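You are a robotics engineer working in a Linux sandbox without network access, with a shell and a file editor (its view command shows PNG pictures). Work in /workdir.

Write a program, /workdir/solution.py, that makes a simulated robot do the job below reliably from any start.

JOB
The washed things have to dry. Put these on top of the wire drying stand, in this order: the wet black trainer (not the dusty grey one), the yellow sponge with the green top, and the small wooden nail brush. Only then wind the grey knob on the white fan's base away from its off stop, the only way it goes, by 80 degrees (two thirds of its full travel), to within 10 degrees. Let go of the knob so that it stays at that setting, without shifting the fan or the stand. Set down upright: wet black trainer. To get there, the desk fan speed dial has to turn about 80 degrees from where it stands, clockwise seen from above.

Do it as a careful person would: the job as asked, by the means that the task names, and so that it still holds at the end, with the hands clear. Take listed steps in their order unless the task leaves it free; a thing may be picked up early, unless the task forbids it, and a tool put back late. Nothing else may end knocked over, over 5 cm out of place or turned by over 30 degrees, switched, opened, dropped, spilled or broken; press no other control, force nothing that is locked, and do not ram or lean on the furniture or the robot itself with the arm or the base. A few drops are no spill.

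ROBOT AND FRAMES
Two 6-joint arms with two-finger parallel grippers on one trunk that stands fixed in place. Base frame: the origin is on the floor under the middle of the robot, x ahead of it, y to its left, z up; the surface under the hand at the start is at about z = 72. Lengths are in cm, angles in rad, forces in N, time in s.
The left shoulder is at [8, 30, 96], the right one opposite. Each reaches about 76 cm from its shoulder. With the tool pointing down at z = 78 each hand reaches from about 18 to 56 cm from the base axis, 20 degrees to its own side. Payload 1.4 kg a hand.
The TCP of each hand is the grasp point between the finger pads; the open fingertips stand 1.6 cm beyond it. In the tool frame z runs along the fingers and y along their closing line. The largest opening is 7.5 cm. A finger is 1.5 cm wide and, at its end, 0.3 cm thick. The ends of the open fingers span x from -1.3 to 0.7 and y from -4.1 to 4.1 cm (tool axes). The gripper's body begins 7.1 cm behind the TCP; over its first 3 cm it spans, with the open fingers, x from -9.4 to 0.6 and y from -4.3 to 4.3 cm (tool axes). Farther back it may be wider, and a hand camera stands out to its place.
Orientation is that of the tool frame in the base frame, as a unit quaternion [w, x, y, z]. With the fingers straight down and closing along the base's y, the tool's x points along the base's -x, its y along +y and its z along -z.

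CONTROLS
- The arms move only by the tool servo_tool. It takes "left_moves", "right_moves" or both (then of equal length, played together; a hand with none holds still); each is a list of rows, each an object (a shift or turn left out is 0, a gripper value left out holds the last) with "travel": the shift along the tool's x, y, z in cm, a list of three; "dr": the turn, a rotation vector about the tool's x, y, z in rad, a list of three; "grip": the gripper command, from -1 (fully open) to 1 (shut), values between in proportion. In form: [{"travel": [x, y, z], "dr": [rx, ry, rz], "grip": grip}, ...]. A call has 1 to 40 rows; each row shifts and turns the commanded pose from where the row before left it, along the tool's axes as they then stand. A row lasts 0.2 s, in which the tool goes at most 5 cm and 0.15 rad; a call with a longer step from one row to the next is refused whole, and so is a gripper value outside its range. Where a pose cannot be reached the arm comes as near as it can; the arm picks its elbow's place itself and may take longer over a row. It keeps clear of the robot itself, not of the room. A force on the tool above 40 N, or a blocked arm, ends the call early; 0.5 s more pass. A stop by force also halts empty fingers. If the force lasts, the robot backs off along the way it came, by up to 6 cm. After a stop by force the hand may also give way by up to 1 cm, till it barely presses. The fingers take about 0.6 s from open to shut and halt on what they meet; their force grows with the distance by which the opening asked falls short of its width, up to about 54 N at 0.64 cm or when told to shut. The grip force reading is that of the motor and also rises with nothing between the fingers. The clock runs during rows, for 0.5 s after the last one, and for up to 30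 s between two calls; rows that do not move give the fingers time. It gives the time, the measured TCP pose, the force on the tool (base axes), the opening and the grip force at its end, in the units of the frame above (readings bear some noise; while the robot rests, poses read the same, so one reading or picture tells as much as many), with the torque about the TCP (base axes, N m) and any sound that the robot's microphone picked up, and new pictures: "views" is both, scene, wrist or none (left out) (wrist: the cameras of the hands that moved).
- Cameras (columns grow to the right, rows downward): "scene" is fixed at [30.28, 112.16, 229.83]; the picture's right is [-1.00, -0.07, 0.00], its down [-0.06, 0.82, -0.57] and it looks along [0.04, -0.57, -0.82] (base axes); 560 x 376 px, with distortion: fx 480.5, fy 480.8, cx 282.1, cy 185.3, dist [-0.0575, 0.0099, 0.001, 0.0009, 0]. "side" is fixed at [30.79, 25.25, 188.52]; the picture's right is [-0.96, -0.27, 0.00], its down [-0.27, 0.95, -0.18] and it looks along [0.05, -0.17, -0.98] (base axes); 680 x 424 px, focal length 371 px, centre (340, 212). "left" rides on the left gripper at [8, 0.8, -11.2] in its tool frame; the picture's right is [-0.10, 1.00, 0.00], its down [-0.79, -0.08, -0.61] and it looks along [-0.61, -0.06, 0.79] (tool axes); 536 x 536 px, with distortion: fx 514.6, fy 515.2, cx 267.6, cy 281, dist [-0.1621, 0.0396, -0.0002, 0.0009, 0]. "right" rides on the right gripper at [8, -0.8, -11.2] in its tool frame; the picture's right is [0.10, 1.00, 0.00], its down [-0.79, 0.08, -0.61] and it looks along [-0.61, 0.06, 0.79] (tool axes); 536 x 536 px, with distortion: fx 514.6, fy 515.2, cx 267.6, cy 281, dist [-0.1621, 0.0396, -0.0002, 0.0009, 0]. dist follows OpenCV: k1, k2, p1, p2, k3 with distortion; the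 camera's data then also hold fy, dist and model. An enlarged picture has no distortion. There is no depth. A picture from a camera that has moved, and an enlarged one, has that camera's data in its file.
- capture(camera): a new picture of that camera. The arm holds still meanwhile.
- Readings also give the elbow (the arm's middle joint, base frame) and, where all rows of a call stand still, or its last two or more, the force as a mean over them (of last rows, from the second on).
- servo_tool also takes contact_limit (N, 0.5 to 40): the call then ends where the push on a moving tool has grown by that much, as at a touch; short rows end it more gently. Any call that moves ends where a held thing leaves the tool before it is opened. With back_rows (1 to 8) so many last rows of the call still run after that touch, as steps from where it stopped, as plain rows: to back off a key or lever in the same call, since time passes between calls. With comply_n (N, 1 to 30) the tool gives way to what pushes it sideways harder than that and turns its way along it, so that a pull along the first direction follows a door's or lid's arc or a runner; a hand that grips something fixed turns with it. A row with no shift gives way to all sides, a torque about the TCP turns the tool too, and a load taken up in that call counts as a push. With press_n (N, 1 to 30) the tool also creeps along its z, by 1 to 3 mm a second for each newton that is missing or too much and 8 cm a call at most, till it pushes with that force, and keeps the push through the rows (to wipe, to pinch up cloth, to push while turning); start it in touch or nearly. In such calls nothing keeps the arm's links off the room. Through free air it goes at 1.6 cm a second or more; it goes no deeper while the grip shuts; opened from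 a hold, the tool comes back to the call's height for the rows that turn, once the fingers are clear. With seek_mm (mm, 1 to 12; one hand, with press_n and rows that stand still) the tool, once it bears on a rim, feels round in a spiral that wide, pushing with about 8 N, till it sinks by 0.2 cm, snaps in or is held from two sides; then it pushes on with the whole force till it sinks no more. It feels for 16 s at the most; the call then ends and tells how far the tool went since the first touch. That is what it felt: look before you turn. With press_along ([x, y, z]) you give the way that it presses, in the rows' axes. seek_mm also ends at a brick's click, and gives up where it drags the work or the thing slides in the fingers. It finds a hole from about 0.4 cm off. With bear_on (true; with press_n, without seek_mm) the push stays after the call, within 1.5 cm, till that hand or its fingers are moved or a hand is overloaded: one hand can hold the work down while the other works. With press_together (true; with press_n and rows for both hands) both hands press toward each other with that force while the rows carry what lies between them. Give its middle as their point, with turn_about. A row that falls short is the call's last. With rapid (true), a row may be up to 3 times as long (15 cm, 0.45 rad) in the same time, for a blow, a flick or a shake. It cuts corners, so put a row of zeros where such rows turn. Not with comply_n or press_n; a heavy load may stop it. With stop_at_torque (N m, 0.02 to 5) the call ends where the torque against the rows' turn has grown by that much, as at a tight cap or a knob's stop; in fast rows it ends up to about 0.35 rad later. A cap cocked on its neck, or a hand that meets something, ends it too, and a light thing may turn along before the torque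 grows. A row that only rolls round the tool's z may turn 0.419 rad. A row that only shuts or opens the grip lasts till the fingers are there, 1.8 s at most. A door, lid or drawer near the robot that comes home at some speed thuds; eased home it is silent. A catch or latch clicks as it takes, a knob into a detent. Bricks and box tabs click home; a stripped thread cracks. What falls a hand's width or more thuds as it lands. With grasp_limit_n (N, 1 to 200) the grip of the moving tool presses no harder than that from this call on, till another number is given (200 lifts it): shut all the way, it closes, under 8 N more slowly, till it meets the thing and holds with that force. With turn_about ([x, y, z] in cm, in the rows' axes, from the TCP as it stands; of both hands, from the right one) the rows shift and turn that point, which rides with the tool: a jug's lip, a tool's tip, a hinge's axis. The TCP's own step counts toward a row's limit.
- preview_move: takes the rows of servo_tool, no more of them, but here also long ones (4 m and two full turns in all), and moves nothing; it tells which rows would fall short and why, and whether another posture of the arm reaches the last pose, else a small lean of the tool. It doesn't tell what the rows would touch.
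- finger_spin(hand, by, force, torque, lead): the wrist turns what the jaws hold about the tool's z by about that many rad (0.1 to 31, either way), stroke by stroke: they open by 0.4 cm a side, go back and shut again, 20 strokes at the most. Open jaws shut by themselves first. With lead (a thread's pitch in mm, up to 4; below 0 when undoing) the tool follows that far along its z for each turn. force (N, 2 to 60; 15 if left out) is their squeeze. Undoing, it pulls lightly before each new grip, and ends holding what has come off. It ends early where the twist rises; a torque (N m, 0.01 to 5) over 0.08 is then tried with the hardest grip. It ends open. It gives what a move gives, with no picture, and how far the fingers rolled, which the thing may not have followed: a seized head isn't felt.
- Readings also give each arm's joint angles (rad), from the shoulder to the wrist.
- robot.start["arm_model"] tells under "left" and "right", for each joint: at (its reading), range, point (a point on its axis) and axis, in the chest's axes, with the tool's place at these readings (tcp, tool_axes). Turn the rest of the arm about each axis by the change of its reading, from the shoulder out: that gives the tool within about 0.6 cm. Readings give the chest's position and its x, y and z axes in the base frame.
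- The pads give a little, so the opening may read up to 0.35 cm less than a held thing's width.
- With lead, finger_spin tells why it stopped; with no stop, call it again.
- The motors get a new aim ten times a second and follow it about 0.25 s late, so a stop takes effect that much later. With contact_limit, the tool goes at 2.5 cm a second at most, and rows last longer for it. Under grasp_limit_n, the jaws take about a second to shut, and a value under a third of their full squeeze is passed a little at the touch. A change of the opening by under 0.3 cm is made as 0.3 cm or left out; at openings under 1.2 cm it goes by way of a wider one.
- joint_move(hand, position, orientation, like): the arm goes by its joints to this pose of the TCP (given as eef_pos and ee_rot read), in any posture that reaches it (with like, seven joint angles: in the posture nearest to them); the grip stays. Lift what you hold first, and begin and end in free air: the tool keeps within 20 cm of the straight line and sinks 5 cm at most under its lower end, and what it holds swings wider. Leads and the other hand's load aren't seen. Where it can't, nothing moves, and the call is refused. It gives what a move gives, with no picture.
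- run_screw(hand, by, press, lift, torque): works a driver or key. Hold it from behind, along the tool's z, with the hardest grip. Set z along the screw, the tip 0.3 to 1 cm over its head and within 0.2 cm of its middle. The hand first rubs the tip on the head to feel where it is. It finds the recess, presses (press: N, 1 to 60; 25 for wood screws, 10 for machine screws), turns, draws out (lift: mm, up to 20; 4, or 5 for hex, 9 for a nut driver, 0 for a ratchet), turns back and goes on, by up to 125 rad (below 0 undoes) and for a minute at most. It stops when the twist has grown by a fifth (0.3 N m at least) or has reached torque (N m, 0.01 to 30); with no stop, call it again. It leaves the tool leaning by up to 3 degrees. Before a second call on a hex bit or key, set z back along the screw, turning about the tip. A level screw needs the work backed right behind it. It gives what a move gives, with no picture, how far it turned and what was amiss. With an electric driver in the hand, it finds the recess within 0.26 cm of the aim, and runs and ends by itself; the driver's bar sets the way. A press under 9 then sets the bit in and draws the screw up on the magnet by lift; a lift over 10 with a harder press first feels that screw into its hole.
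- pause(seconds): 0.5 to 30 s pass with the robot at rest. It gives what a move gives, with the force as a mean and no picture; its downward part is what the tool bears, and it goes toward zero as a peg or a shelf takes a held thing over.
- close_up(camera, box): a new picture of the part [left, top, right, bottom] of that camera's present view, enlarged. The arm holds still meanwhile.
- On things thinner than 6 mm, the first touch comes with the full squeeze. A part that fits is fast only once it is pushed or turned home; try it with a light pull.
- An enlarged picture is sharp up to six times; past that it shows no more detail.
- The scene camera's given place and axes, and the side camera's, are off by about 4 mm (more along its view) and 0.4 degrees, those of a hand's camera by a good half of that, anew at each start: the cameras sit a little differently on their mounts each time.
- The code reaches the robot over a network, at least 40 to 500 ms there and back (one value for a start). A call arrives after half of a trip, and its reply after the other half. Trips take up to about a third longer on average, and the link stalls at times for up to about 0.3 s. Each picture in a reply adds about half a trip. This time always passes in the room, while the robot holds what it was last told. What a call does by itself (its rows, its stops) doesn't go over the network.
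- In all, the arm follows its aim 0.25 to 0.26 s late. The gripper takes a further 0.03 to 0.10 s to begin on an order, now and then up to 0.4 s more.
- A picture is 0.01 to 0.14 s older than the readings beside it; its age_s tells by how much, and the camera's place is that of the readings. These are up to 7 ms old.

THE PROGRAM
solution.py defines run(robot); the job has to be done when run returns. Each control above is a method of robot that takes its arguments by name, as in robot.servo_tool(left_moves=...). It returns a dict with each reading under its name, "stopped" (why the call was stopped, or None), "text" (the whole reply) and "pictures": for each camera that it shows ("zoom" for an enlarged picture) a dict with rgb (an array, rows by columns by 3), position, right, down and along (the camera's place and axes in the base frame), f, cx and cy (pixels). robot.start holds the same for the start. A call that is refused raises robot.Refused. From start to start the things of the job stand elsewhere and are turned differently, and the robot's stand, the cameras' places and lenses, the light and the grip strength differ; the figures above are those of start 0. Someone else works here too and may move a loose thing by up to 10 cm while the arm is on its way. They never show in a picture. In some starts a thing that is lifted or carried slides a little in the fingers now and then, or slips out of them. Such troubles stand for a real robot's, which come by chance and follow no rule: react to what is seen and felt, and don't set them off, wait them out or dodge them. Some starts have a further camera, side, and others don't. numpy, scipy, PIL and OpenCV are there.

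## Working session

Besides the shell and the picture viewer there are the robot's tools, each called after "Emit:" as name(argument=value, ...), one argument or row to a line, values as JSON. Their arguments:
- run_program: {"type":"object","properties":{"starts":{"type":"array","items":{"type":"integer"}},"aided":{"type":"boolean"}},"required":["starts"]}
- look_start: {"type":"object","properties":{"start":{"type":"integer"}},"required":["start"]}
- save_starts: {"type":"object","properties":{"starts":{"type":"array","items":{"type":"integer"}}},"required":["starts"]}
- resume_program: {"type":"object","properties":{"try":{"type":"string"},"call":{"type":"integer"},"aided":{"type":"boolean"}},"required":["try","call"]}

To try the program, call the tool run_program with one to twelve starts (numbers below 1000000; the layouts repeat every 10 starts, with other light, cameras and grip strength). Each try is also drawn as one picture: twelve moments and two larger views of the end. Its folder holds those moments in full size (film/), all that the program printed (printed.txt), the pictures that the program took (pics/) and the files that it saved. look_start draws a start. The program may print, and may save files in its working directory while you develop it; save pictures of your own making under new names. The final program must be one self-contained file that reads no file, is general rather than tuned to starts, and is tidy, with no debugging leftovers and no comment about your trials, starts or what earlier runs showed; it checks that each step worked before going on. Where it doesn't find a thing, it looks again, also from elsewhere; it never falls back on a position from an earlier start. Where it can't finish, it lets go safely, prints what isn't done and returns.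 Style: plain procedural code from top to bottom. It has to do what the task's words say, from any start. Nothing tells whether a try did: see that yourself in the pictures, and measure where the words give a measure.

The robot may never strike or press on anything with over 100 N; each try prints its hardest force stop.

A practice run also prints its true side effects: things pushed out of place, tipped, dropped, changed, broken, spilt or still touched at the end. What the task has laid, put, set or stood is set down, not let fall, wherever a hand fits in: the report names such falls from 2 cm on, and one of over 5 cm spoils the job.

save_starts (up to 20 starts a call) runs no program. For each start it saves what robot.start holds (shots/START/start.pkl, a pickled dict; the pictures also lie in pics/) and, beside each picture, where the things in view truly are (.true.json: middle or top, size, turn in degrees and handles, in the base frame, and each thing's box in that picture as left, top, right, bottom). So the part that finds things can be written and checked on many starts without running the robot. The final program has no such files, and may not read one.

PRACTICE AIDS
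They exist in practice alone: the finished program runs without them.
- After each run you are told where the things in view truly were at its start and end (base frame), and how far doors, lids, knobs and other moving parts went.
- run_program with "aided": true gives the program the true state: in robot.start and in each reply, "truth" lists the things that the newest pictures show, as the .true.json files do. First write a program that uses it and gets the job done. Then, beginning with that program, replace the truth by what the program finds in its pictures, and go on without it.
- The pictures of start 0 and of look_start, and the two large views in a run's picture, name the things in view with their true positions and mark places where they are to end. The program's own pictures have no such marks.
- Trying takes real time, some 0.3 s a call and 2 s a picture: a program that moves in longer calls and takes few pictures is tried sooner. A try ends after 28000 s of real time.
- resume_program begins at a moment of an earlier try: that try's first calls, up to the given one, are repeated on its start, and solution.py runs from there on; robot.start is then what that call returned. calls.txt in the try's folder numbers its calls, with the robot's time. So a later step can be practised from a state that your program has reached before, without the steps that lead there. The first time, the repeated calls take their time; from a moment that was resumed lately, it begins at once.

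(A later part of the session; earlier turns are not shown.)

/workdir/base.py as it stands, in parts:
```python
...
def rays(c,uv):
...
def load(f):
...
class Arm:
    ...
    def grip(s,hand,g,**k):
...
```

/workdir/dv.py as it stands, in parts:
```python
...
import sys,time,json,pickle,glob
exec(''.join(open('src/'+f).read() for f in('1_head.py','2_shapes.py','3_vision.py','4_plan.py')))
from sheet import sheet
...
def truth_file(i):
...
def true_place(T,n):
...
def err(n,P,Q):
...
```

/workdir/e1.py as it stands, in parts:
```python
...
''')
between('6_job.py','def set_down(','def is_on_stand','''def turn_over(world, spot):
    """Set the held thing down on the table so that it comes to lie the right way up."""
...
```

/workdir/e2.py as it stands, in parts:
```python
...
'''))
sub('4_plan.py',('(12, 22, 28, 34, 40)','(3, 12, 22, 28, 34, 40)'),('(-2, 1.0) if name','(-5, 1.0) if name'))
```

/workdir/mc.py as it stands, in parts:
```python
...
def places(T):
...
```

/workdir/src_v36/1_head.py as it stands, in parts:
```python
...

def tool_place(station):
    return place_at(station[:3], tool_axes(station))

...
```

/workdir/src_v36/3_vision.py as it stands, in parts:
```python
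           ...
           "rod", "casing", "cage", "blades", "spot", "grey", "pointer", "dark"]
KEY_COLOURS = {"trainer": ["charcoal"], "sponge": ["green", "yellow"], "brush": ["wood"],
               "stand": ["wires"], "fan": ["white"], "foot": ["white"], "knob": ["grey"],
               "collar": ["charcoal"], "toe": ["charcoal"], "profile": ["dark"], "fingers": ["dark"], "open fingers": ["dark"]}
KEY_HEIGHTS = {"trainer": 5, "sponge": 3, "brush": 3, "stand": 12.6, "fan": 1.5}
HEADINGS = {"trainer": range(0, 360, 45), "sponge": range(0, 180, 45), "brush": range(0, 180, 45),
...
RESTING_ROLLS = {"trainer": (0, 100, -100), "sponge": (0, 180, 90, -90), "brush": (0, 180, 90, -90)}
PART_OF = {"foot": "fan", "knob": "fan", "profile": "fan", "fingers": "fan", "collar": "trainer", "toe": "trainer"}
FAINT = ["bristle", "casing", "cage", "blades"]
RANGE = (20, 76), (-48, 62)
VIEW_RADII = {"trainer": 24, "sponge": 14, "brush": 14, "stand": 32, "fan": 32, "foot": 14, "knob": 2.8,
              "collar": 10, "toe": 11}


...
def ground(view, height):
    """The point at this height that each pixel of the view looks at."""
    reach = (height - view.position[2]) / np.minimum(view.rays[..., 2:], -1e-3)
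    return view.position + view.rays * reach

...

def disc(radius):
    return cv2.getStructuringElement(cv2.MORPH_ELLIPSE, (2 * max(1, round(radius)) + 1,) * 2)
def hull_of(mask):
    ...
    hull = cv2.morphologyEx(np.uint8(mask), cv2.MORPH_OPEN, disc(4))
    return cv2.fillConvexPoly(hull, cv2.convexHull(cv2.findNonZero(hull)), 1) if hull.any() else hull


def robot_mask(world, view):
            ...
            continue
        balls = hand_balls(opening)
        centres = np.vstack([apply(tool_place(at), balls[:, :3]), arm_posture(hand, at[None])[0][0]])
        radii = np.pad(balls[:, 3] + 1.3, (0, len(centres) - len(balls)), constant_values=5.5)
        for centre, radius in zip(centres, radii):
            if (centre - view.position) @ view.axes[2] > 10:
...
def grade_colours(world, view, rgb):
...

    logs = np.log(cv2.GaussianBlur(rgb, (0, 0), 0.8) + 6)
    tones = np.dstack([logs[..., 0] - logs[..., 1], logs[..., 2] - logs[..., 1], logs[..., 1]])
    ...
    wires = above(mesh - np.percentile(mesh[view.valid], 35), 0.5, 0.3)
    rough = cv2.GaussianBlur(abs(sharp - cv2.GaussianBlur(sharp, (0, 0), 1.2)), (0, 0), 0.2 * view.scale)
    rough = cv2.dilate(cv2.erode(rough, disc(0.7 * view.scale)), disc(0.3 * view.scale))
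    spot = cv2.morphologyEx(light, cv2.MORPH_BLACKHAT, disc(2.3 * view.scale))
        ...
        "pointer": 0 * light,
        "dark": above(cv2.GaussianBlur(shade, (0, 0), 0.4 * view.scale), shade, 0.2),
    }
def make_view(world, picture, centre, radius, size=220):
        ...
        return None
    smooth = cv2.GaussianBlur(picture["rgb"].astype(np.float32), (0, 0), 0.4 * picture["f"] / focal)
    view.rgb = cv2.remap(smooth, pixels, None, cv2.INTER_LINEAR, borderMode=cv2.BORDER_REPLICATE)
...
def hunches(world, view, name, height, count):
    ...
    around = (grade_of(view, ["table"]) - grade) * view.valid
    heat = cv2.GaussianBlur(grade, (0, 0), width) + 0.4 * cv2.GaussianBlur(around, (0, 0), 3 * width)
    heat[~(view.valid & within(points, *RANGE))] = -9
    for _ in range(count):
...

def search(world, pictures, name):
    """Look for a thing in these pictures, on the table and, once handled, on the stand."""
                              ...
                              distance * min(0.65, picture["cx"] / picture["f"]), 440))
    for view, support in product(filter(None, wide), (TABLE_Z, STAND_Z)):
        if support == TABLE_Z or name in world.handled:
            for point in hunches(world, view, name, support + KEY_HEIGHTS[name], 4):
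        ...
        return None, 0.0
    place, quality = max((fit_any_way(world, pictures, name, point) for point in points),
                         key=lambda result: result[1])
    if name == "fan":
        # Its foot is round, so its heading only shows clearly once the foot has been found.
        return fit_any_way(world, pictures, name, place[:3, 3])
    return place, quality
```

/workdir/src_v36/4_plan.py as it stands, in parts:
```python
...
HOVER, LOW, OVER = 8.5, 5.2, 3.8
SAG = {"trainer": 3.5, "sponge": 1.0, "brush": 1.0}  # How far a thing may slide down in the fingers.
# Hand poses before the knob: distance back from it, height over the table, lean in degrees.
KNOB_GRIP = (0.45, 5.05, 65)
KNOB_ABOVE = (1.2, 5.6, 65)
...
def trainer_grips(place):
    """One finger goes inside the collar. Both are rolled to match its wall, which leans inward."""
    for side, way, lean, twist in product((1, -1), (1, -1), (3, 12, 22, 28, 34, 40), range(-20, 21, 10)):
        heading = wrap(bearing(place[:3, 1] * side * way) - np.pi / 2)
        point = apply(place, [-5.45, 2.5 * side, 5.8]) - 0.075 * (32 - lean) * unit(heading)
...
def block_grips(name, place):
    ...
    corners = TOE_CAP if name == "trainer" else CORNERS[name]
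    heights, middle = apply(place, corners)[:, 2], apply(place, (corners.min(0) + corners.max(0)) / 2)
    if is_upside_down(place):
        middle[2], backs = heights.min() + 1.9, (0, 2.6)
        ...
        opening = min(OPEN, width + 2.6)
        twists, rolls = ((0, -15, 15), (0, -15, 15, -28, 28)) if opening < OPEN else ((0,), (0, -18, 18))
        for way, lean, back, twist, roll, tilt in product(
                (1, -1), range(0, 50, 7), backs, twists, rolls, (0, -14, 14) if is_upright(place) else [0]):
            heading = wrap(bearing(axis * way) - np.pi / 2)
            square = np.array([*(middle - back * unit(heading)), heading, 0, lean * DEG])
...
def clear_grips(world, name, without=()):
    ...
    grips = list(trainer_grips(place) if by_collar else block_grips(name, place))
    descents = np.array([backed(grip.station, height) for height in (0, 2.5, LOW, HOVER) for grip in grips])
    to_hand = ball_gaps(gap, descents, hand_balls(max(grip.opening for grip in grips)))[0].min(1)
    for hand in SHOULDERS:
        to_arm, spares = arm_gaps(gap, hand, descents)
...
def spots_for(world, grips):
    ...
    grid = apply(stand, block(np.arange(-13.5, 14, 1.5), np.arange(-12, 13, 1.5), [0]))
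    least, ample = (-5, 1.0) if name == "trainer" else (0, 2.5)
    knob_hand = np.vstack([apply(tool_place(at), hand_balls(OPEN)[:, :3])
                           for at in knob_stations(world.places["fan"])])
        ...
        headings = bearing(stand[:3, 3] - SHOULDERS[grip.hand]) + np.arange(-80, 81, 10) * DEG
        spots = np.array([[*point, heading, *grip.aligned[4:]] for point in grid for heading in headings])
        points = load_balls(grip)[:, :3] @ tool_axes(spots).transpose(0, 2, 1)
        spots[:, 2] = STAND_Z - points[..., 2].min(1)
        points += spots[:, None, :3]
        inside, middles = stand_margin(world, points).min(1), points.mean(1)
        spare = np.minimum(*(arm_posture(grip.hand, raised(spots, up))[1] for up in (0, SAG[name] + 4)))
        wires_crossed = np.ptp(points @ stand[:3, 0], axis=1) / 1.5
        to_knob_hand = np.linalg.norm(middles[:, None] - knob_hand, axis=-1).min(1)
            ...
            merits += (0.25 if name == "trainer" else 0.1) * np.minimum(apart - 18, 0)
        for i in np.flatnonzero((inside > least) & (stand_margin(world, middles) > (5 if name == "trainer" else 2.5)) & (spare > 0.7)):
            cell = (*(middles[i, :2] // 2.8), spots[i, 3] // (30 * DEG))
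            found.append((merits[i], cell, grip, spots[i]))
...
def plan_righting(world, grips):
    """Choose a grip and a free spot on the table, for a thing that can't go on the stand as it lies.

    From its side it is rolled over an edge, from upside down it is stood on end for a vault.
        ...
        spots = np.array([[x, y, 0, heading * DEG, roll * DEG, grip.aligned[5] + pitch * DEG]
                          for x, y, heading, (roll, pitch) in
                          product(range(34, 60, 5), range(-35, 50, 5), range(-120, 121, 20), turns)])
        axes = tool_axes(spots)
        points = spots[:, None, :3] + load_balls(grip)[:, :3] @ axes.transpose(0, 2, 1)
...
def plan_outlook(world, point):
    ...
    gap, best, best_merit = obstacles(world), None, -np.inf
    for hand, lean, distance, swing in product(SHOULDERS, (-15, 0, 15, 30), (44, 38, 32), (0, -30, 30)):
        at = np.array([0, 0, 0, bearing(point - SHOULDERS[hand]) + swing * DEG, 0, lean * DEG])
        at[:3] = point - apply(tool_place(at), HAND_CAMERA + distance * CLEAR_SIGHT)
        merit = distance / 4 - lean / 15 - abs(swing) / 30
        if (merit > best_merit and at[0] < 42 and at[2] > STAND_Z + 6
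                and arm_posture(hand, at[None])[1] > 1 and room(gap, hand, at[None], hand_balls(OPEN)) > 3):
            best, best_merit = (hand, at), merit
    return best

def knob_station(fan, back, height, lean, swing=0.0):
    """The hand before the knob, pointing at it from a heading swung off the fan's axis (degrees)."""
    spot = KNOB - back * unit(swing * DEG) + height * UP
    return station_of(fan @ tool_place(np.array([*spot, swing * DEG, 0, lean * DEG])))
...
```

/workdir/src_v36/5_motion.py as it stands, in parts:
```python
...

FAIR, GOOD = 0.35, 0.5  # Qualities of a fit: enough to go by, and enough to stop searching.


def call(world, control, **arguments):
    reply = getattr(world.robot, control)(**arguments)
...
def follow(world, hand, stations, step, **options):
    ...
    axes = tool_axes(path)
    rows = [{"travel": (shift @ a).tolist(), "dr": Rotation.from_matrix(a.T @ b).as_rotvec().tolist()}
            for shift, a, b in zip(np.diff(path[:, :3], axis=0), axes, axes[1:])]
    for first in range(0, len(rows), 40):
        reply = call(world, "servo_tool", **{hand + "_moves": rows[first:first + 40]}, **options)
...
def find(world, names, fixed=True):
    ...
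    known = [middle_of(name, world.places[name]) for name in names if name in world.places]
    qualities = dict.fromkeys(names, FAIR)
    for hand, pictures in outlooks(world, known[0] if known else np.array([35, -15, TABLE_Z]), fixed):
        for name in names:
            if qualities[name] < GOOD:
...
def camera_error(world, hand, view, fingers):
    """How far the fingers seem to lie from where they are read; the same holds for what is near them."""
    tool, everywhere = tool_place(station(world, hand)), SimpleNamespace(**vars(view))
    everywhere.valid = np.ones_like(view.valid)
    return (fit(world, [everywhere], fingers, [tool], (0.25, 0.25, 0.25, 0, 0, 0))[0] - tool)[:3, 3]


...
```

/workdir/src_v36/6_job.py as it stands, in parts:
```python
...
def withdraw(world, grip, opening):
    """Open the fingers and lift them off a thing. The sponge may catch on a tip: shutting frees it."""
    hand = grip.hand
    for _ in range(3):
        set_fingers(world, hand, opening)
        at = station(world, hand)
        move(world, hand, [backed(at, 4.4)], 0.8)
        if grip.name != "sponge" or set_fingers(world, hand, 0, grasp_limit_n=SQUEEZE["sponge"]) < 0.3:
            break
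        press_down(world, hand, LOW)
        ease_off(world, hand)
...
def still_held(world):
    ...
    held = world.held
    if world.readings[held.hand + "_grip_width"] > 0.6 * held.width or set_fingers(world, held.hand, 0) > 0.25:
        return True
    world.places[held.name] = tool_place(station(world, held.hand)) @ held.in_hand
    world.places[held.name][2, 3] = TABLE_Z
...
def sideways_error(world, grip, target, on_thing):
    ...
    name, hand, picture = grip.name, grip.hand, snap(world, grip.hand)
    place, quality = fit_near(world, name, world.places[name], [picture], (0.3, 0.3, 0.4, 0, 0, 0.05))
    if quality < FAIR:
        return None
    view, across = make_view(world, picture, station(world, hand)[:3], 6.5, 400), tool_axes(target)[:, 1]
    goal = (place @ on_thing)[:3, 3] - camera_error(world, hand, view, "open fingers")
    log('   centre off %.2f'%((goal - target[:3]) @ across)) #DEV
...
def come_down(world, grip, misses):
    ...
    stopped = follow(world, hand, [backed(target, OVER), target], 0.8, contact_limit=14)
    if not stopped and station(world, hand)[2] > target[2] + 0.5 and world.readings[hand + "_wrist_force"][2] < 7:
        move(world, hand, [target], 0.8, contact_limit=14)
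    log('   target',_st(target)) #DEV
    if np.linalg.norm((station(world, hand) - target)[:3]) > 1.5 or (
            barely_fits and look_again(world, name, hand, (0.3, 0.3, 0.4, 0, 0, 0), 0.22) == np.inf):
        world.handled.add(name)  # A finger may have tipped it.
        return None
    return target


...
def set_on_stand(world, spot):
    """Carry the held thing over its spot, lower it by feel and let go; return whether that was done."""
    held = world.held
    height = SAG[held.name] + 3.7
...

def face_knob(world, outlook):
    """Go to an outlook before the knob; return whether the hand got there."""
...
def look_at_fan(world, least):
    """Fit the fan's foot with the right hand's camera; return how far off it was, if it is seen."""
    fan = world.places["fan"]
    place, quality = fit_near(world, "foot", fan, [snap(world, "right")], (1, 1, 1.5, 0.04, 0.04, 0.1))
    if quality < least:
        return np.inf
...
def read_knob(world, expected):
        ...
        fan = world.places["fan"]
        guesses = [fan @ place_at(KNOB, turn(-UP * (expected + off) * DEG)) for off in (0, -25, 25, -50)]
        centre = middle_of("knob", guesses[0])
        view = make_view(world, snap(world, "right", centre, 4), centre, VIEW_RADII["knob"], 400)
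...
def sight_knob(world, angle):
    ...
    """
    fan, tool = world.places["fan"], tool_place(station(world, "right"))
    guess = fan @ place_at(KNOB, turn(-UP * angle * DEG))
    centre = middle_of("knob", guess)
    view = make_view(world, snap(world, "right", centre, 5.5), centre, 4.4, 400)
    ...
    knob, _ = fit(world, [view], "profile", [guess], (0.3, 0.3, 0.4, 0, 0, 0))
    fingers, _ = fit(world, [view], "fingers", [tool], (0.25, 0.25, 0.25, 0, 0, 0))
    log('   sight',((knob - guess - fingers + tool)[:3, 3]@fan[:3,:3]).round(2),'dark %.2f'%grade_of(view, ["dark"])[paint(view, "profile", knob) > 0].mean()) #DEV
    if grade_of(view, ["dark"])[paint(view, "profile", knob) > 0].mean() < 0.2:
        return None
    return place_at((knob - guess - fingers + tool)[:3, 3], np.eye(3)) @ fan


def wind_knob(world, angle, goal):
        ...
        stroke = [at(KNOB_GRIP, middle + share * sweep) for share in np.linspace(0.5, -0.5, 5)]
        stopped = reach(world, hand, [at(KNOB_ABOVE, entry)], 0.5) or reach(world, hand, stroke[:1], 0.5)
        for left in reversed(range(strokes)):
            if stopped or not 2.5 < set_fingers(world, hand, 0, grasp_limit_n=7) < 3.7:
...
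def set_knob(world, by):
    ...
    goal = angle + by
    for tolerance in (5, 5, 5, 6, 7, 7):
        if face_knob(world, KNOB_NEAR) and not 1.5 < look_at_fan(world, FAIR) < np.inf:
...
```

```bash
cd /workdir && cat > ed_tidy.py <<'EOF'
from sub import *
sub('3_vision.py',
('''KEY_COLOURS = {"trainer": ["charcoal"], "sponge": ["green", "yellow"], "brush": ["wood"],
               "stand": ["wires"], "fan": ["white"], "foot": ["white"], "knob": ["grey"],
               "collar": ["charcoal"], "toe": ["charcoal"], "profile": ["dark"], "fingers": ["dark"], "open fingers": ["dark"]}
''','''KEY_COLOURS = {"trainer": ["charcoal"], "collar": ["charcoal"], "toe": ["charcoal"],
               "sponge": ["green", "yellow"], "brush": ["wood"], "stand": ["wires"],
               "fan": ["white"], "foot": ["white"], "knob": ["grey"], "profile": ["dark"],
               "fingers": ["dark"], "open fingers": ["dark"]}
'''),
('''PART_OF = {"foot": "fan", "knob": "fan", "profile": "fan", "fingers": "fan", "collar": "trainer", "toe": "trainer"}
''','''PART_OF = {"foot": "fan", "knob": "fan", "profile": "fan", "fingers": "fan",
           "collar": "trainer", "toe": "trainer"}
'''),
('''RANGE = (20, 76), (-48, 62)
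VIEW_RADII = {"trainer": 24, "sponge": 14, "brush": 14, "stand": 32, "fan": 32, "foot": 14, "knob": 2.8,
              "collar": 10, "toe": 11}
''','''RANGE = (20, 76), (-48, 62)  # The spans of x and y in which the hands can work.
VIEW_RADII = {"trainer": 24, "collar": 10, "toe": 11, "sponge": 14, "brush": 14, "stand": 32,
              "fan": 32, "foot": 14, "knob": 2.8}
'''),
('''    return cv2.fillConvexPoly(hull, cv2.convexHull(cv2.findNonZero(hull)), 1) if hull.any() else hull
''','''    if hull.any():
        cv2.fillConvexPoly(hull, cv2.convexHull(cv2.findNonZero(hull)), 1)
    return hull
'''),
('''        balls = hand_balls(opening)
        centres = np.vstack([apply(tool_place(at), balls[:, :3]), arm_posture(hand, at[None])[0][0]])
        radii = np.pad(balls[:, 3] + 1.3, (0, len(centres) - len(balls)), constant_values=5.5)
''','''        balls, links = hand_balls(opening), arm_posture(hand, at[None])[0][0]
        centres = np.vstack([apply(tool_place(at), balls[:, :3]), links])
        radii = np.pad(balls[:, 3] + 1.3, (0, len(links)), constant_values=5.5)
'''),
('''    rough = cv2.GaussianBlur(abs(sharp - cv2.GaussianBlur(sharp, (0, 0), 1.2)), (0, 0), 0.2 * view.scale)
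''','''    rough = blur(abs(sharp - blur(sharp, 1.2)), 0.2 * view.scale)
'''),
('''    logs = np.log(cv2.GaussianBlur(rgb, (0, 0), 0.8) + 6)''','''    logs = np.log(blur(rgb, 0.8) + 6)'''),
('''above(cv2.GaussianBlur(shade, (0, 0), 0.4 * view.scale), shade, 0.2)''','''above(blur(shade, 0.4 * view.scale), shade, 0.2)'''),
('''cv2.GaussianBlur(picture["rgb"].astype(np.float32), (0, 0), 0.4 * picture["f"] / focal)''','''blur(picture["rgb"].astype(np.float32), 0.4 * picture["f"] / focal)'''),
('''    heat = cv2.GaussianBlur(grade, (0, 0), width) + 0.4 * cv2.GaussianBlur(around, (0, 0), 3 * width)
''','''    heat = blur(grade, width) + 0.4 * blur(around, 3 * width)
'''),
('''def disc(radius):''','''def blur(image, width):
    return cv2.GaussianBlur(image, (0, 0), width)


def disc(radius):'''),
('''def search(world, pictures, name):''','''def lightness(views, place):
    """How light the upper of a trainer at this place is, against the table."""
    upper = 1 + COLOURS.index("charcoal")
    tones = np.concatenate([view.light[view.valid & (paint(view, "trainer", place) == upper)]
                            for view in views])
    return np.median(tones) if len(tones) else np.inf


def search(world, pictures, name):'''),
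('''    for view, support in product(filter(None, wide), (TABLE_Z, STAND_Z)):
''','''    wide = list(filter(None, wide))
    for view, support in product(wide, (TABLE_Z, STAND_Z)):
'''),
('''    place, quality = max((fit_any_way(world, pictures, name, point) for point in points),
                         key=lambda result: result[1])
    if name == "fan":
        # Its foot is round, so its heading only shows clearly once the foot has been found.
        return fit_any_way(world, pictures, name, place[:3, 3])
    return place, quality''','''    fits = [fit_any_way(world, pictures, name, point) for point in points]
    best, quality = max(fits, key=lambda result: result[1])
    if name == "fan":
        # Its foot is round, so its heading only shows clearly once the foot has been found.
        return fit_any_way(world, pictures, name, best[:3, 3])
    if name == "trainer":
        # Of two trainers, the wet black one is darker than the dusty grey one.
        others = [(place, grade) for place, grade in fits
                  if grade > GOOD and np.linalg.norm((place - best)[:3, 3]) > 9]
        return min([(best, quality), *others], key=lambda result: lightness(wide, result[0]))
    return best, quality'''),
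('''FAINT = [''','''FAIR, GOOD = 0.35, 0.5  # Qualities of a fit: enough to go by, and enough to stop searching.
FAINT = ['''),
)
sub('4_plan.py',
('''SAG = {"trainer": 3.5, "sponge": 1.0, "brush": 1.0}  # How far a thing may slide down in the fingers.
''','''# How far a thing may slide down in the fingers.
SAG = {"trainer": 3.5, "sponge": 1.0, "brush": 1.0}
'''),
('''    for side, way, lean, twist in product((1, -1), (1, -1), (3, 12, 22, 28, 34, 40), range(-20, 21, 10)):
''','''    leans, twists = (3, 12, 22, 28, 34, 40), range(-20, 21, 10)
    for side, way, lean, twist in product((1, -1), (1, -1), leans, twists):
'''),
('''    heights, middle = apply(place, corners)[:, 2], apply(place, (corners.min(0) + corners.max(0)) / 2)
''','''    heights = apply(place, corners)[:, 2]
    middle = apply(place, (corners.min(0) + corners.max(0)) / 2)
    tilts = (0, -14, 14) if is_upright(place) else [0]
'''),
('''        twists, rolls = ((0, -15, 15), (0, -15, 15, -28, 28)) if opening < OPEN else ((0,), (0, -18, 18))
        for way, lean, back, twist, roll, tilt in product(
                (1, -1), range(0, 50, 7), backs, twists, rolls, (0, -14, 14) if is_upright(place) else [0]):
''','''        twists = (0, -15, 15) if opening < OPEN else [0]
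        rolls = (0, -15, 15, -28, 28) if opening < OPEN else (0, -18, 18)
        for way, lean, back, twist, roll, tilt in product(
                (1, -1), range(0, 50, 7), backs, twists, rolls, tilts):
'''),
('''    descents = np.array([backed(grip.station, height) for height in (0, 2.5, LOW, HOVER) for grip in grips])
''','''    descents = np.array([backed(grip.station, height)
                         for height in (0, 2.5, LOW, HOVER) for grip in grips])
'''),
('''    least, ample = (-5, 1.0) if name == "trainer" else (0, 2.5)
''','''    # Margins to the stand's edge: the least and an ample one for the rim, the least for the middle.
    least, ample, central = (-5, 1.0, 5) if name == "trainer" else (0, 2.5, 2.5)
'''),
('''        spots = np.array([[*point, heading, *grip.aligned[4:]] for point in grid for heading in headings])
''','''        spots = np.array([[*point, heading, *grip.aligned[4:]]
                          for point, heading in product(grid, headings)])
'''),
('''        spare = np.minimum(*(arm_posture(grip.hand, raised(spots, up))[1] for up in (0, SAG[name] + 4)))
''','''        spare = np.minimum(arm_posture(grip.hand, spots)[1],
                           arm_posture(grip.hand, raised(spots, SAG[name] + 4))[1])
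'''),
('''        for i in np.flatnonzero((inside > least) & (stand_margin(world, middles) > (5 if name == "trainer" else 2.5)) & (spare > 0.7)):
''','''        usable = (inside > least) & (stand_margin(world, middles) > central) & (spare > 0.7)
        for i in np.flatnonzero(usable):
'''),
('''    """Choose a grip and a free spot on the table, for a thing that can't go on the stand as it lies.
''','''    """Choose a grip and a free spot on the table, for what can't go on the stand as it lies.
'''),
('''                          for x, y, heading, (roll, pitch) in
                          product(range(34, 60, 5), range(-35, 50, 5), range(-120, 121, 20), turns)])
''','''                          for x, y, heading, (roll, pitch) in product(
                              range(34, 60, 5), range(-35, 50, 5), range(-120, 121, 20), turns)])
'''),
('''    for hand, lean, distance, swing in product(SHOULDERS, (-15, 0, 15, 30), (44, 38, 32), (0, -30, 30)):
''','''    for hand, lean, away, swing in product(SHOULDERS, (-15, 0, 15, 30), (44, 38, 32), (0, -30, 30)):
'''),
('''HAND_CAMERA + distance * CLEAR_SIGHT''','''HAND_CAMERA + away * CLEAR_SIGHT'''),
('''merit = distance / 4 - lean''','''merit = away / 4 - lean'''),
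('''                and arm_posture(hand, at[None])[1] > 1 and room(gap, hand, at[None], hand_balls(OPEN)) > 3):
''','''                and arm_posture(hand, at[None])[1] > 1
                and room(gap, hand, at[None], hand_balls(OPEN)) > 3):
'''),
('''    """The hand before the knob, pointing at it from a heading swung off the fan's axis (degrees)."""
''','''    """The hand before the knob, pointing at it from so many degrees of swing off the fan's axis."""
'''),
)
sub('5_motion.py',
('''FAIR, GOOD = 0.35, 0.5  # Qualities of a fit: enough to go by, and enough to stop searching.


''',''),
('''    rows = [{"travel": (shift @ a).tolist(), "dr": Rotation.from_matrix(a.T @ b).as_rotvec().tolist()}
''','''    rows = [{"travel": (shift @ a).tolist(),
             "dr": Rotation.from_matrix(a.T @ b).as_rotvec().tolist()}
'''),
('''    qualities = dict.fromkeys(names, FAIR)
    for hand, pictures in outlooks(world, known[0] if known else np.array([35, -15, TABLE_Z]), fixed):
''','''    qualities = dict.fromkeys(names, FAIR)
    for hand, pictures in outlooks(world, known[0] if known else FIRST_LOOK, fixed):
'''),
('''    """How far the fingers seem to lie from where they are read; the same holds for what is near them."""
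''','''    """How far from their reading the fingers seem to lie; the same holds for what is near them."""
'''),
('''    return (fit(world, [everywhere], fingers, [tool], (0.25, 0.25, 0.25, 0, 0, 0))[0] - tool)[:3, 3]
''','''    seen, _ = fit(world, [everywhere], fingers, [tool], (0.25, 0.25, 0.25, 0, 0, 0))
    return (seen - tool)[:3, 3]
'''),
('''def call(world, control''','''# The scene camera looks from the left, so most is hidden from it on the right.
FIRST_LOOK = np.array([35, -15, TABLE_Z])


def call(world, control'''),
)
sub('6_job.py',
('''    """Open the fingers and lift them off a thing. The sponge may catch on a tip: shutting frees it."""
''','''    """Open the fingers and lift them off a thing.

    The sponge may catch on a tip and come along: shutting the fingers tells, and frees it.
    """
'''),
('''        if grip.name != "sponge" or set_fingers(world, hand, 0, grasp_limit_n=SQUEEZE["sponge"]) < 0.3:
            break
''','''        if grip.name != "sponge":
            break
        if set_fingers(world, hand, 0, grasp_limit_n=SQUEEZE["sponge"]) < 0.3:
            break
'''),
('''    if world.readings[held.hand + "_grip_width"] > 0.6 * held.width or set_fingers(world, held.hand, 0) > 0.25:
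        return True
''','''    if (world.readings[held.hand + "_grip_width"] > 0.6 * held.width
            or set_fingers(world, held.hand, 0) > 0.25):
        return True
'''),
('''    place, quality = fit_near(world, name, world.places[name], [picture], (0.3, 0.3, 0.4, 0, 0, 0.05))
''','''    steps = (0.3, 0.3, 0.4, 0, 0, 0.05)
    place, quality = fit_near(world, name, world.places[name], [picture], steps)
'''),
('''    view, across = make_view(world, picture, station(world, hand)[:3], 6.5, 400), tool_axes(target)[:, 1]
''','''    view = make_view(world, picture, station(world, hand)[:3], 6.5, 400)
    across = tool_axes(target)[:, 1]
'''),
('''    if not stopped and station(world, hand)[2] > target[2] + 0.5 and world.readings[hand + "_wrist_force"][2] < 7:
        move(world, hand, [target], 0.8, contact_limit=14)
''','''    bearing_on = stopped or world.readings[hand + "_wrist_force"][2] >= 7
    if not bearing_on and station(world, hand)[2] > target[2] + 0.5:
        move(world, hand, [target], 0.8, contact_limit=14)
'''),
('''    if np.linalg.norm((station(world, hand) - target)[:3]) > 1.5 or (
            barely_fits and look_again(world, name, hand, (0.3, 0.3, 0.4, 0, 0, 0), 0.22) == np.inf):
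        world.handled.add(name)  # A finger may have tipped it.
        return None
    return target
''','''    arrived = np.linalg.norm((station(world, hand) - target)[:3]) <= 1.5
    if arrived and barely_fits:
        arrived = look_again(world, name, hand, (0.3, 0.3, 0.4, 0, 0, 0), 0.22) < np.inf
    if not arrived:
        world.handled.add(name)  # A finger may have tipped it.
        return None
    return target
'''),
('''    """Carry the held thing over its spot, lower it by feel and let go; return whether that was done."""
''','''    """Carry the held thing over its spot, lower it by feel and let go; return whether it did."""
'''),
('''    fan = world.places["fan"]
    place, quality = fit_near(world, "foot", fan, [snap(world, "right")], (1, 1, 1.5, 0.04, 0.04, 0.1))
''','''    fan, steps = world.places["fan"], (1, 1, 1.5, 0.04, 0.04, 0.1)
    place, quality = fit_near(world, "foot", fan, [snap(world, "right")], steps)
'''),
('''        guesses = [fan @ place_at(KNOB, turn(-UP * (expected + off) * DEG)) for off in (0, -25, 25, -50)]
''','''        guesses = [knob_place(fan, expected + off) for off in (0, -25, 25, -50)]
'''),
('''def face_knob(world, outlook):''','''def knob_place(fan, angle):
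    return fan @ place_at(KNOB, turn(-UP * angle * DEG))


def face_knob(world, outlook):'''),
('''    fan, tool = world.places["fan"], tool_place(station(world, "right"))
    guess = fan @ place_at(KNOB, turn(-UP * angle * DEG))
''','''    fan = world.places["fan"]
    guess = knob_place(fan, angle)
'''),
('''    fingers, _ = fit(world, [view], "fingers", [tool], (0.25, 0.25, 0.25, 0, 0, 0))
    log('   sight',((knob - guess - fingers + tool)[:3, 3]@fan[:3,:3]).round(2),'dark %.2f'%grade_of(view, ["dark"])[paint(view, "profile", knob) > 0].mean()) #DEV
''','''    shift = (knob - guess)[:3, 3] - camera_error(world, "right", view, "fingers")
    log('   sight',(shift@fan[:3,:3]).round(2),'dark %.2f'%grade_of(view, ["dark"])[paint(view, "profile", knob) > 0].mean()) #DEV
'''),
('''    return place_at((knob - guess - fingers + tool)[:3, 3], np.eye(3)) @ fan
''','''    return place_at(shift, np.eye(3)) @ fan
'''),
('''        stopped = reach(world, hand, [at(KNOB_ABOVE, entry)], 0.5) or reach(world, hand, stroke[:1], 0.5)
''','''        stopped = (reach(world, hand, [at(KNOB_ABOVE, entry)], 0.5)
                   or reach(world, hand, stroke[:1], 0.5))
'''),
('''(5, 5, 5, 6, 7, 7)''','''(4, 4, 5, 5, 6, 7)'''),
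)
EOF
python3 ed_tidy.py && ./build.sh final && awk 'length>100 {print NR": "$0}' solution.py; grep -n "distance" solution.py
```

```text
1472 solution.py
104:def distance(a, b):
113:        path.extend(np.linspace(a, b, int(distance(a, b) / step) + 2)[1:])
435:    distance = np.linalg.norm(centre - position)
436:    along = (centre - position) / distance
441:    focal = scale * distance
581:        distance = np.linalg.norm(picture["position"] - [48, 0, TABLE_Z])
582:        wide.append(make_view(world, picture, picture["position"] + distance * picture["along"],
583:                              distance * min(0.65, picture["cx"] / picture["f"]), 440))
611:# Hand poses before the knob: distance back from it, height over the table, lean in degrees.
643:    """A function that gives the distance from points to the nearest of these convex solids."""
782:            merit -= 2 * sum(distance(grip.station, failed) < 2 for failed in world.failed[hand])
```

```bash
cd /workdir && python3 - <<'EOF'
from sub import *
sub('3_vision.py',
('''    distance = np.linalg.norm(centre - position)
    along = (centre - position) / distance
''','''    away = np.linalg.norm(centre - position)
    along = (centre - position) / away
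'''),
('focal = scale * distance','focal = scale * away'),
('''        distance = np.linalg.norm(picture["position"] - [48, 0, TABLE_Z])
        wide.append(make_view(world, picture, picture["position"] + distance * picture["along"],
                              distance * min(''','''        away = np.linalg.norm(picture["position"] - [48, 0, TABLE_Z])
        wide.append(make_view(world, picture, picture["position"] + away * picture["along"],
                              away * min('''))
EOF
./build.sh final
cat > unused.py <<'EOF'
import ast,collections,builtins
src=open('solution.py').read(); T=ast.parse(src)
loads=collections.Counter(n.id for n in ast.walk(T) if isinstance(n,ast.Name) and isinstance(n.ctx,ast.Load))
top=set()
for n in T.body:
    if isinstance(n,(ast.FunctionDef,ast.ClassDef)): top.add(n.name)
    elif isinstance(n,(ast.Import,ast.ImportFrom)): top|={(a.asname or a.name) for a in n.names}
    else: top|={m.id for m in ast.walk(n) if isinstance(m,ast.Name) and isinstance(m.ctx,ast.Store)}
print('unused top',[t for t in top if not loads[t]])
for f in [n for n in T.body if isinstance(n,ast.FunctionDef)]:
    st={m.id for m in ast.walk(f) if isinstance(m,ast.Name) and isinstance(m.ctx,ast.Store)}|{m.arg for m in ast.walk(f) if isinstance(m,ast.arg)}|{m.name for m in ast.walk(f) if isinstance(m,ast.FunctionDef) and m is not f}|{m.name for m in ast.walk(f) if isinstance(m,ast.ExceptHandler)}
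    ld={m.id for m in ast.walk(f) if isinstance(m,ast.Name) and isinstance(m.ctx,ast.Load)}
    u=st-ld-{'_'}; und=ld-st-top-set(dir(builtins)); sh=st&{n.name for n in T.body if isinstance(n,ast.FunctionDef)}
    if u or und or sh: print(f.name,'unused',u,'undefined',und,'shadows',sh)
EOF
python3 unused.py
cat > t39.py <<'EOF'
exec(open('dv.py').read())
RANGE=(20,110),(-70,80)
for i in range(0,20):
    S=pickle.load(open(f'shots/{i}/start.pkl','rb')); T=truth_file(i)
    grey=[t for k,t in T.items() if 'trainer' in k and 'wet' not in k]
    for cams in (('scene','side'),('scene',)):
        w=SimpleNamespace(readings=S,places={},held=None,handled=set())
        pics=[S['pictures'][c] for c in cams if c in S['pictures']]
        _f=fit_any_way; L=[]
        def fit_any_way(*a):
            r=_f(*a); L.append((r[0][:2,3].round(),round(r[1],2))); return r
        P,q=search(w,pics,'trainer'); fit_any_way=_f
        print(i,cams,'%.2f'%q,err('trainer',P,true_place(T,'trainer')).round(1),[l for l in L if l[1]>.3],[g['centre'][:2] for g in grey],flush=True)
EOF
export OMP_NUM_THREADS=1 OPENBLAS_NUM_THREADS=1; timeout 550 python3 t39.py | sed 's/array//g;s/np.float..//g'
```

```text
1472 solution.py
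unused top ['run', '_']
tool_place unused set() undefined set() shadows {'station'}
ground unused set() undefined set() shadows {'reach'}
0 ('scene', 'side') 0.76 [ 0.8 -0.   0.   0.8] [(([40., 40.]), (0.76)), (([41., 40.]), (0.73))] []
0 ('scene',) 0.74 [ 0.9 -0.1  0.   0.1] [(([41., 40.]), (0.74)), (([40., 40.]), (0.73))] []
1 ('scene', 'side') 0.70 [ 0.1  0.5  0.  -0.2] [(([33., 33.]), (0.69)), (([33., 33.]), (0.7)), (([33., 33.]), (0.7))] []
1 ('scene',) 0.67 [-0.1 -0.1  0.  -1.5] [(([33., 32.]), (0.65)), (([33., 32.]), (0.67))] []
2 ('scene', 'side') 0.60 [-0.6  0.4  0.  -4.2] [(([41., 42.]), (0.6)), (([41., 42.]), (0.52))] []
2 ('scene',) 0.64 [-1.9 -0.2  0.   1.9] [(([40., 42.]), (0.64)), (([40., 41.]), (0.62))] []
3 ('scene', 'side') 0.63 [ -1.8   0.3   0.  178.8] [(([48., 30.]), (0.63)), (([48., 30.]), (0.63)), (([89., 47.]), (0.34)), (([47., 30.]), (0.63))] []
3 ('scene',) 0.80 [ -1.8  -0.2   0.  174.6] [(([48., 30.]), (0.8)), (([47., 30.]), (0.8))] []
4 ('scene', 'side') 0.74 [-0.3 -0.4  0.   2.8] [(([32., 36.]), (0.74)), (([32., 36.]), (0.74))] []
4 ('scene',) 0.76 [-1.  -0.   0.   1.6] [(([32., 36.]), (0.72)), (([32., 36.]), (0.76))] []
5 ('scene', 'side') 0.74 [-0.5  0.5  0.  -1.2] [(([51., 34.]), (0.74)), (([51., 34.]), (0.73))] []
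5 ('scene',) 0.78 [-0.8  0.3  0.  -1.1] [(([51., 33.]), (0.78)), (([51., 33.]), (0.75))] []
6 ('scene', 'side') 0.79 [ 0.1 -0.5  0.  -0.6] [(([53., 39.]), (0.79)), (([53., 40.]), (0.75))] []
6 ('scene',) 0.79 [ 0.  -1.   0.  -4.2] [(([53., 38.]), (0.79)), (([53., 40.]), (0.7))] []
7 ('scene', 'side') 0.69 [-0.  -0.2  0.   2. ] [(([43., 36.]), (0.69)), (([43., 36.]), (0.67))] []
7 ('scene',) 0.73 [-1.5 -0.2  0.   3.1] [(([42., 36.]), (0.72)), (([42., 36.]), (0.73)), (([21., 12.]), (0.39))] []
8 ('scene', 'side') 0.74 [-0.4 -1.   0.   2.6] [(([36., 36.]), (0.73)), (([37., 36.]), (0.73)), (([36., 36.]), (0.74))] []
8 ('scene',) 0.48 [-2.2 -1.5  0.  13.2] [(([35., 35.]), (0.48))] []
9 ('scene', 'side') 0.62 [ 0.2  0.5  0.  -0.4] [(([47., 41.]), (0.61)), (([47., 41.]), (0.62)), (([89., 46.]), (0.53))] []
9 ('scene',) 0.48 [-0.8  0.6  0.   0.1] [(([46., 41.]), (0.48))] []
10 ('scene', 'side') 0.66 [-0.2 -0.2  0.  -2.1] [(([39., 38.]), (0.49)), (([39., 40.]), (0.66))] []
10 ('scene',) 0.63 [-1.2  0.1  0.   4.1] [(([39., 39.]), (0.59)), (([38., 40.]), (0.63))] []
11 ('scene', 'side') 0.55 [-2.1  0.6  0.   7.4] [(([31., 33.]), (0.55)), (([31., 33.]), (0.55)), (([31., 33.]), (0.54))] []
11 ('scene',) 0.50 [-2.4  0.7  0.   6.8] [(([31., 33.]), (0.49)), (([31., 33.]), (0.5))] []
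12 ('scene', 'side') 0.69 [-0.1 -0.2  0.   1.5] [(([42., 41.]), (0.69)), (([42., 41.]), (0.66))] []
12 ('scene',) 0.64 [-0.1 -0.2  0.   1.7] [(([42., 41.]), (0.64)), (([42., 41.]), (0.63))] []
13 ('scene', 'side') 0.73 [-0.6  0.5  0.  -1.6] [(([49., 31.]), (0.73)), (([49., 31.]), (0.73)), (([49., 31.]), (0.73))] []
13 ('scene',) 0.76 [-1.2  0.3  0.  -0.2] [(([48., 30.]), (0.76)), (([48., 30.]), (0.76)), (([20., 12.]), (0.49))] []
14 ('scene', 'side') 0.65 [-0.5 -0.5  0.   2.3] [(([32., 36.]), (0.65)), (([31., 35.]), (0.59)), (([83., 43.]), (0.33))] []
14 ('scene',) 0.71 [-0.5 -0.6  0.   1.9] [(([32., 35.]), (0.71)), (([31., 35.]), (0.7))] []
15 ('scene', 'side') 0.75 [ 0.1 -0.   0.  -0.5] [(([51., 33.]), (0.73)), (([52., 33.]), (0.75)), (([90., 46.]), (0.36))] []
15 ('scene',) 0.71 [-1.4 -0.1  0.   0.9] [(([50., 33.]), (0.7)), (([50., 33.]), (0.71))] []
16 ('scene', 'side') 0.72 [-0.2 -1.1  0.  -0.1] [(([53., 38.]), (0.67)), (([53., 40.]), (0.72)), (([91., 44.]), (0.33)), (([53., 38.]), (0.72))] []
16 ('scene',) 0.59 [37.2  2.4  0.  82.9] [(([53., 38.]), (0.82)), (([52., 40.]), (0.66)), (([90., 42.]), (0.59))] []
17 ('scene', 'side') 0.67 [ 0.1  0.3  0.  -0.3] [(([43., 37.]), (0.67)), (([43., 37.]), (0.67)), (([96., 43.]), (0.58)), (([43., 37.]), (0.66)), (([43., 37.]), (0.67))] []
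17 ('scene',) 0.63 [-1.7  0.3  0.   1.6] [(([42., 37.]), (0.62)), (([42., 37.]), (0.63)), (([20.,  9.]), (0.43))] []
18 ('scene', 'side') 0.68 [-1.  -0.5  0.  -3.2] [(([36., 36.]), (0.68)), (([36., 36.]), (0.66))] []
18 ('scene',) 0.57 [-1.6 -0.2  0.  -9.5] [(([48., 43.]), (0.47)), (([35., 37.]), (0.57))] []
19 ('scene', 'side') 0.73 [ 0.1  0.2  0.  -0.5] [(([47., 41.]), (0.71)), (([47., 41.]), (0.73))] []
19 ('scene',) 0.63 [-0.7 -0.   0.  -2. ] [(([46., 41.]), (0.62)), (([46., 41.]), (0.63))] []
```

```bash
cd /workdir && cat > t40.py <<'EOF'
exec(open('dv.py').read())
ims=[]
for i in (16,17,9,3):
    S=pickle.load(open(f'shots/{i}/start.pkl','rb'))
    a=S['pictures']['scene']['rgb'][:,:,::-1]; b=S['pictures']['side']['rgb'][:,:,::-1]
    ims.append(np.hstack([cv2.resize(a,(631,424)),b]))
cv2.imwrite('v/a.png',np.vstack(ims[:3]))
EOF
python3 t40.py; cat shots/16/pics/000_scene.true.json | python3 -c "
import json,sys
for t in json.load(sys.stdin)['things']: print(t['name'],t.get('centre'),t.get('box'))"
```

```text
wet trainer [53.0, 39.5, 77.5] [204, 265, 331, 356]
wire drying stand None None
sponge [29.5, -24.0, 73.6] [257, 137, 277, 160]
nail brush [29.2, 13.4, 73.7] [308, 199, 327, 229]
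desk fan speed dial [61.3, -28.2, 76.7] [161, 147, 173, 158]
desk fan vanes [63.5, -30.0, 98.5] [118, 47, 172, 125]
desk fan [66.7, -32.6, 91.9] [95, 36, 185, 180]
wire drying stand [49.1, 2.7, 78.4] [169, 138, 301, 263]
```

View /workdir/v/a.png

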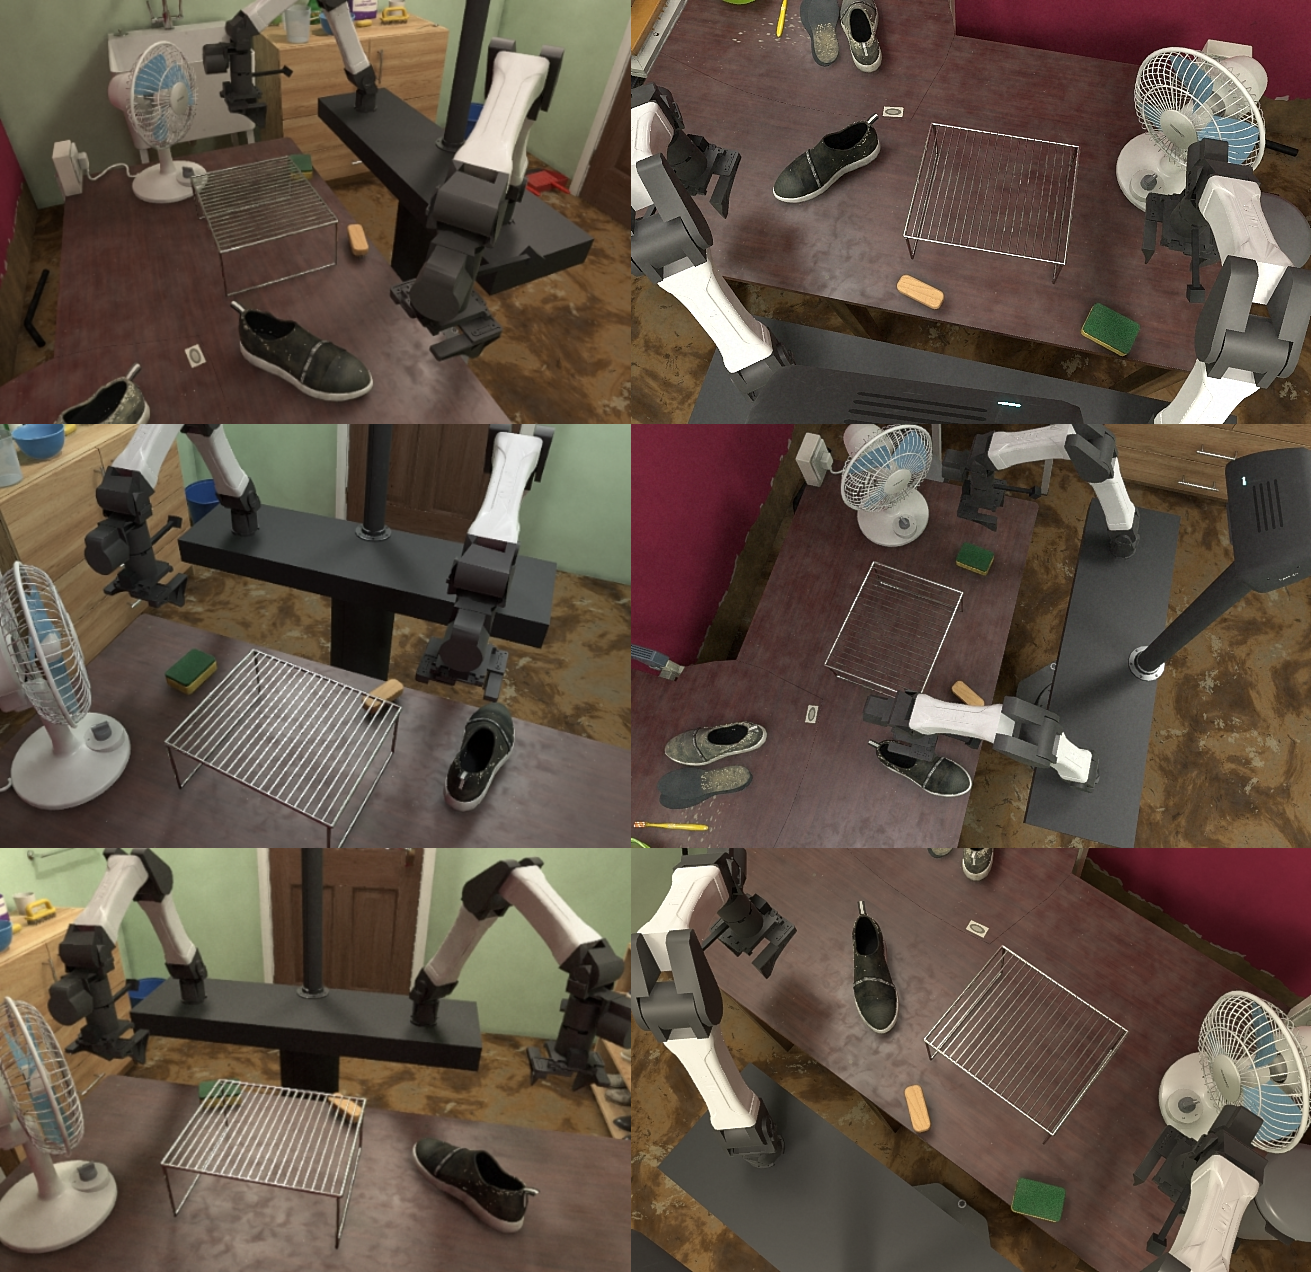

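```bash
cd /workdir && python3 - <<'EOF'
from sub import *
between('3_vision.py','def lightness(','def search(','''def dustiness(views, place):
    """How much lighter than a wet black one the upper of a trainer at this place looks."""
    upper = 1 + COLOURS.index("charcoal")
    tones = np.concatenate([view.light[view.valid & (paint(view, "trainer", place) == upper)]
                            for view in views])
    return np.clip(np.median(tones) + 0.3, 0, 0.5) if len(tones) else 0.5


''')
between('3_vision.py','''    if name == "trainer":
        # Of two''',None,'''    if name == "trainer" and quality > GOOD:
        # Of two trainers, take the wet black one and not the dusty grey one.
        return max((result for result in fits if result[1] > GOOD),
                   key=lambda result: result[1] - dustiness(wide, result[0]))
    return best, quality


''')
sub('3_vision.py',('''    reach = (height - view.position[2]) / np.minimum(view.rays[..., 2:], -1e-3)
    return view.position + view.rays * reach''','''    depth = (height - view.position[2]) / np.minimum(view.rays[..., 2:], -1e-3)
    return view.position + view.rays * depth'''))
sub('1_head.py',('''def tool_place(station):
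    return place_at(station[:3], tool_axes(station))''','''def tool_place(at):
    return place_at(at[:3], tool_axes(at))'''))
EOF
./build.sh final; python3 unused.py; sed -i 's/range(0,20)/range(0,40)/' t39.py
export OMP_NUM_THREADS=1 OPENBLAS_NUM_THREADS=1; timeout 570 python3 t39.py | sed 's/array//g;s/np.float..//g' | awk '{print $1,$2,$3,$4,$5,$6,$7,$8,$9}' | column -c 200
```

```text
1473 solution.py
unused top ['run', '_']bash: column: command not found
```

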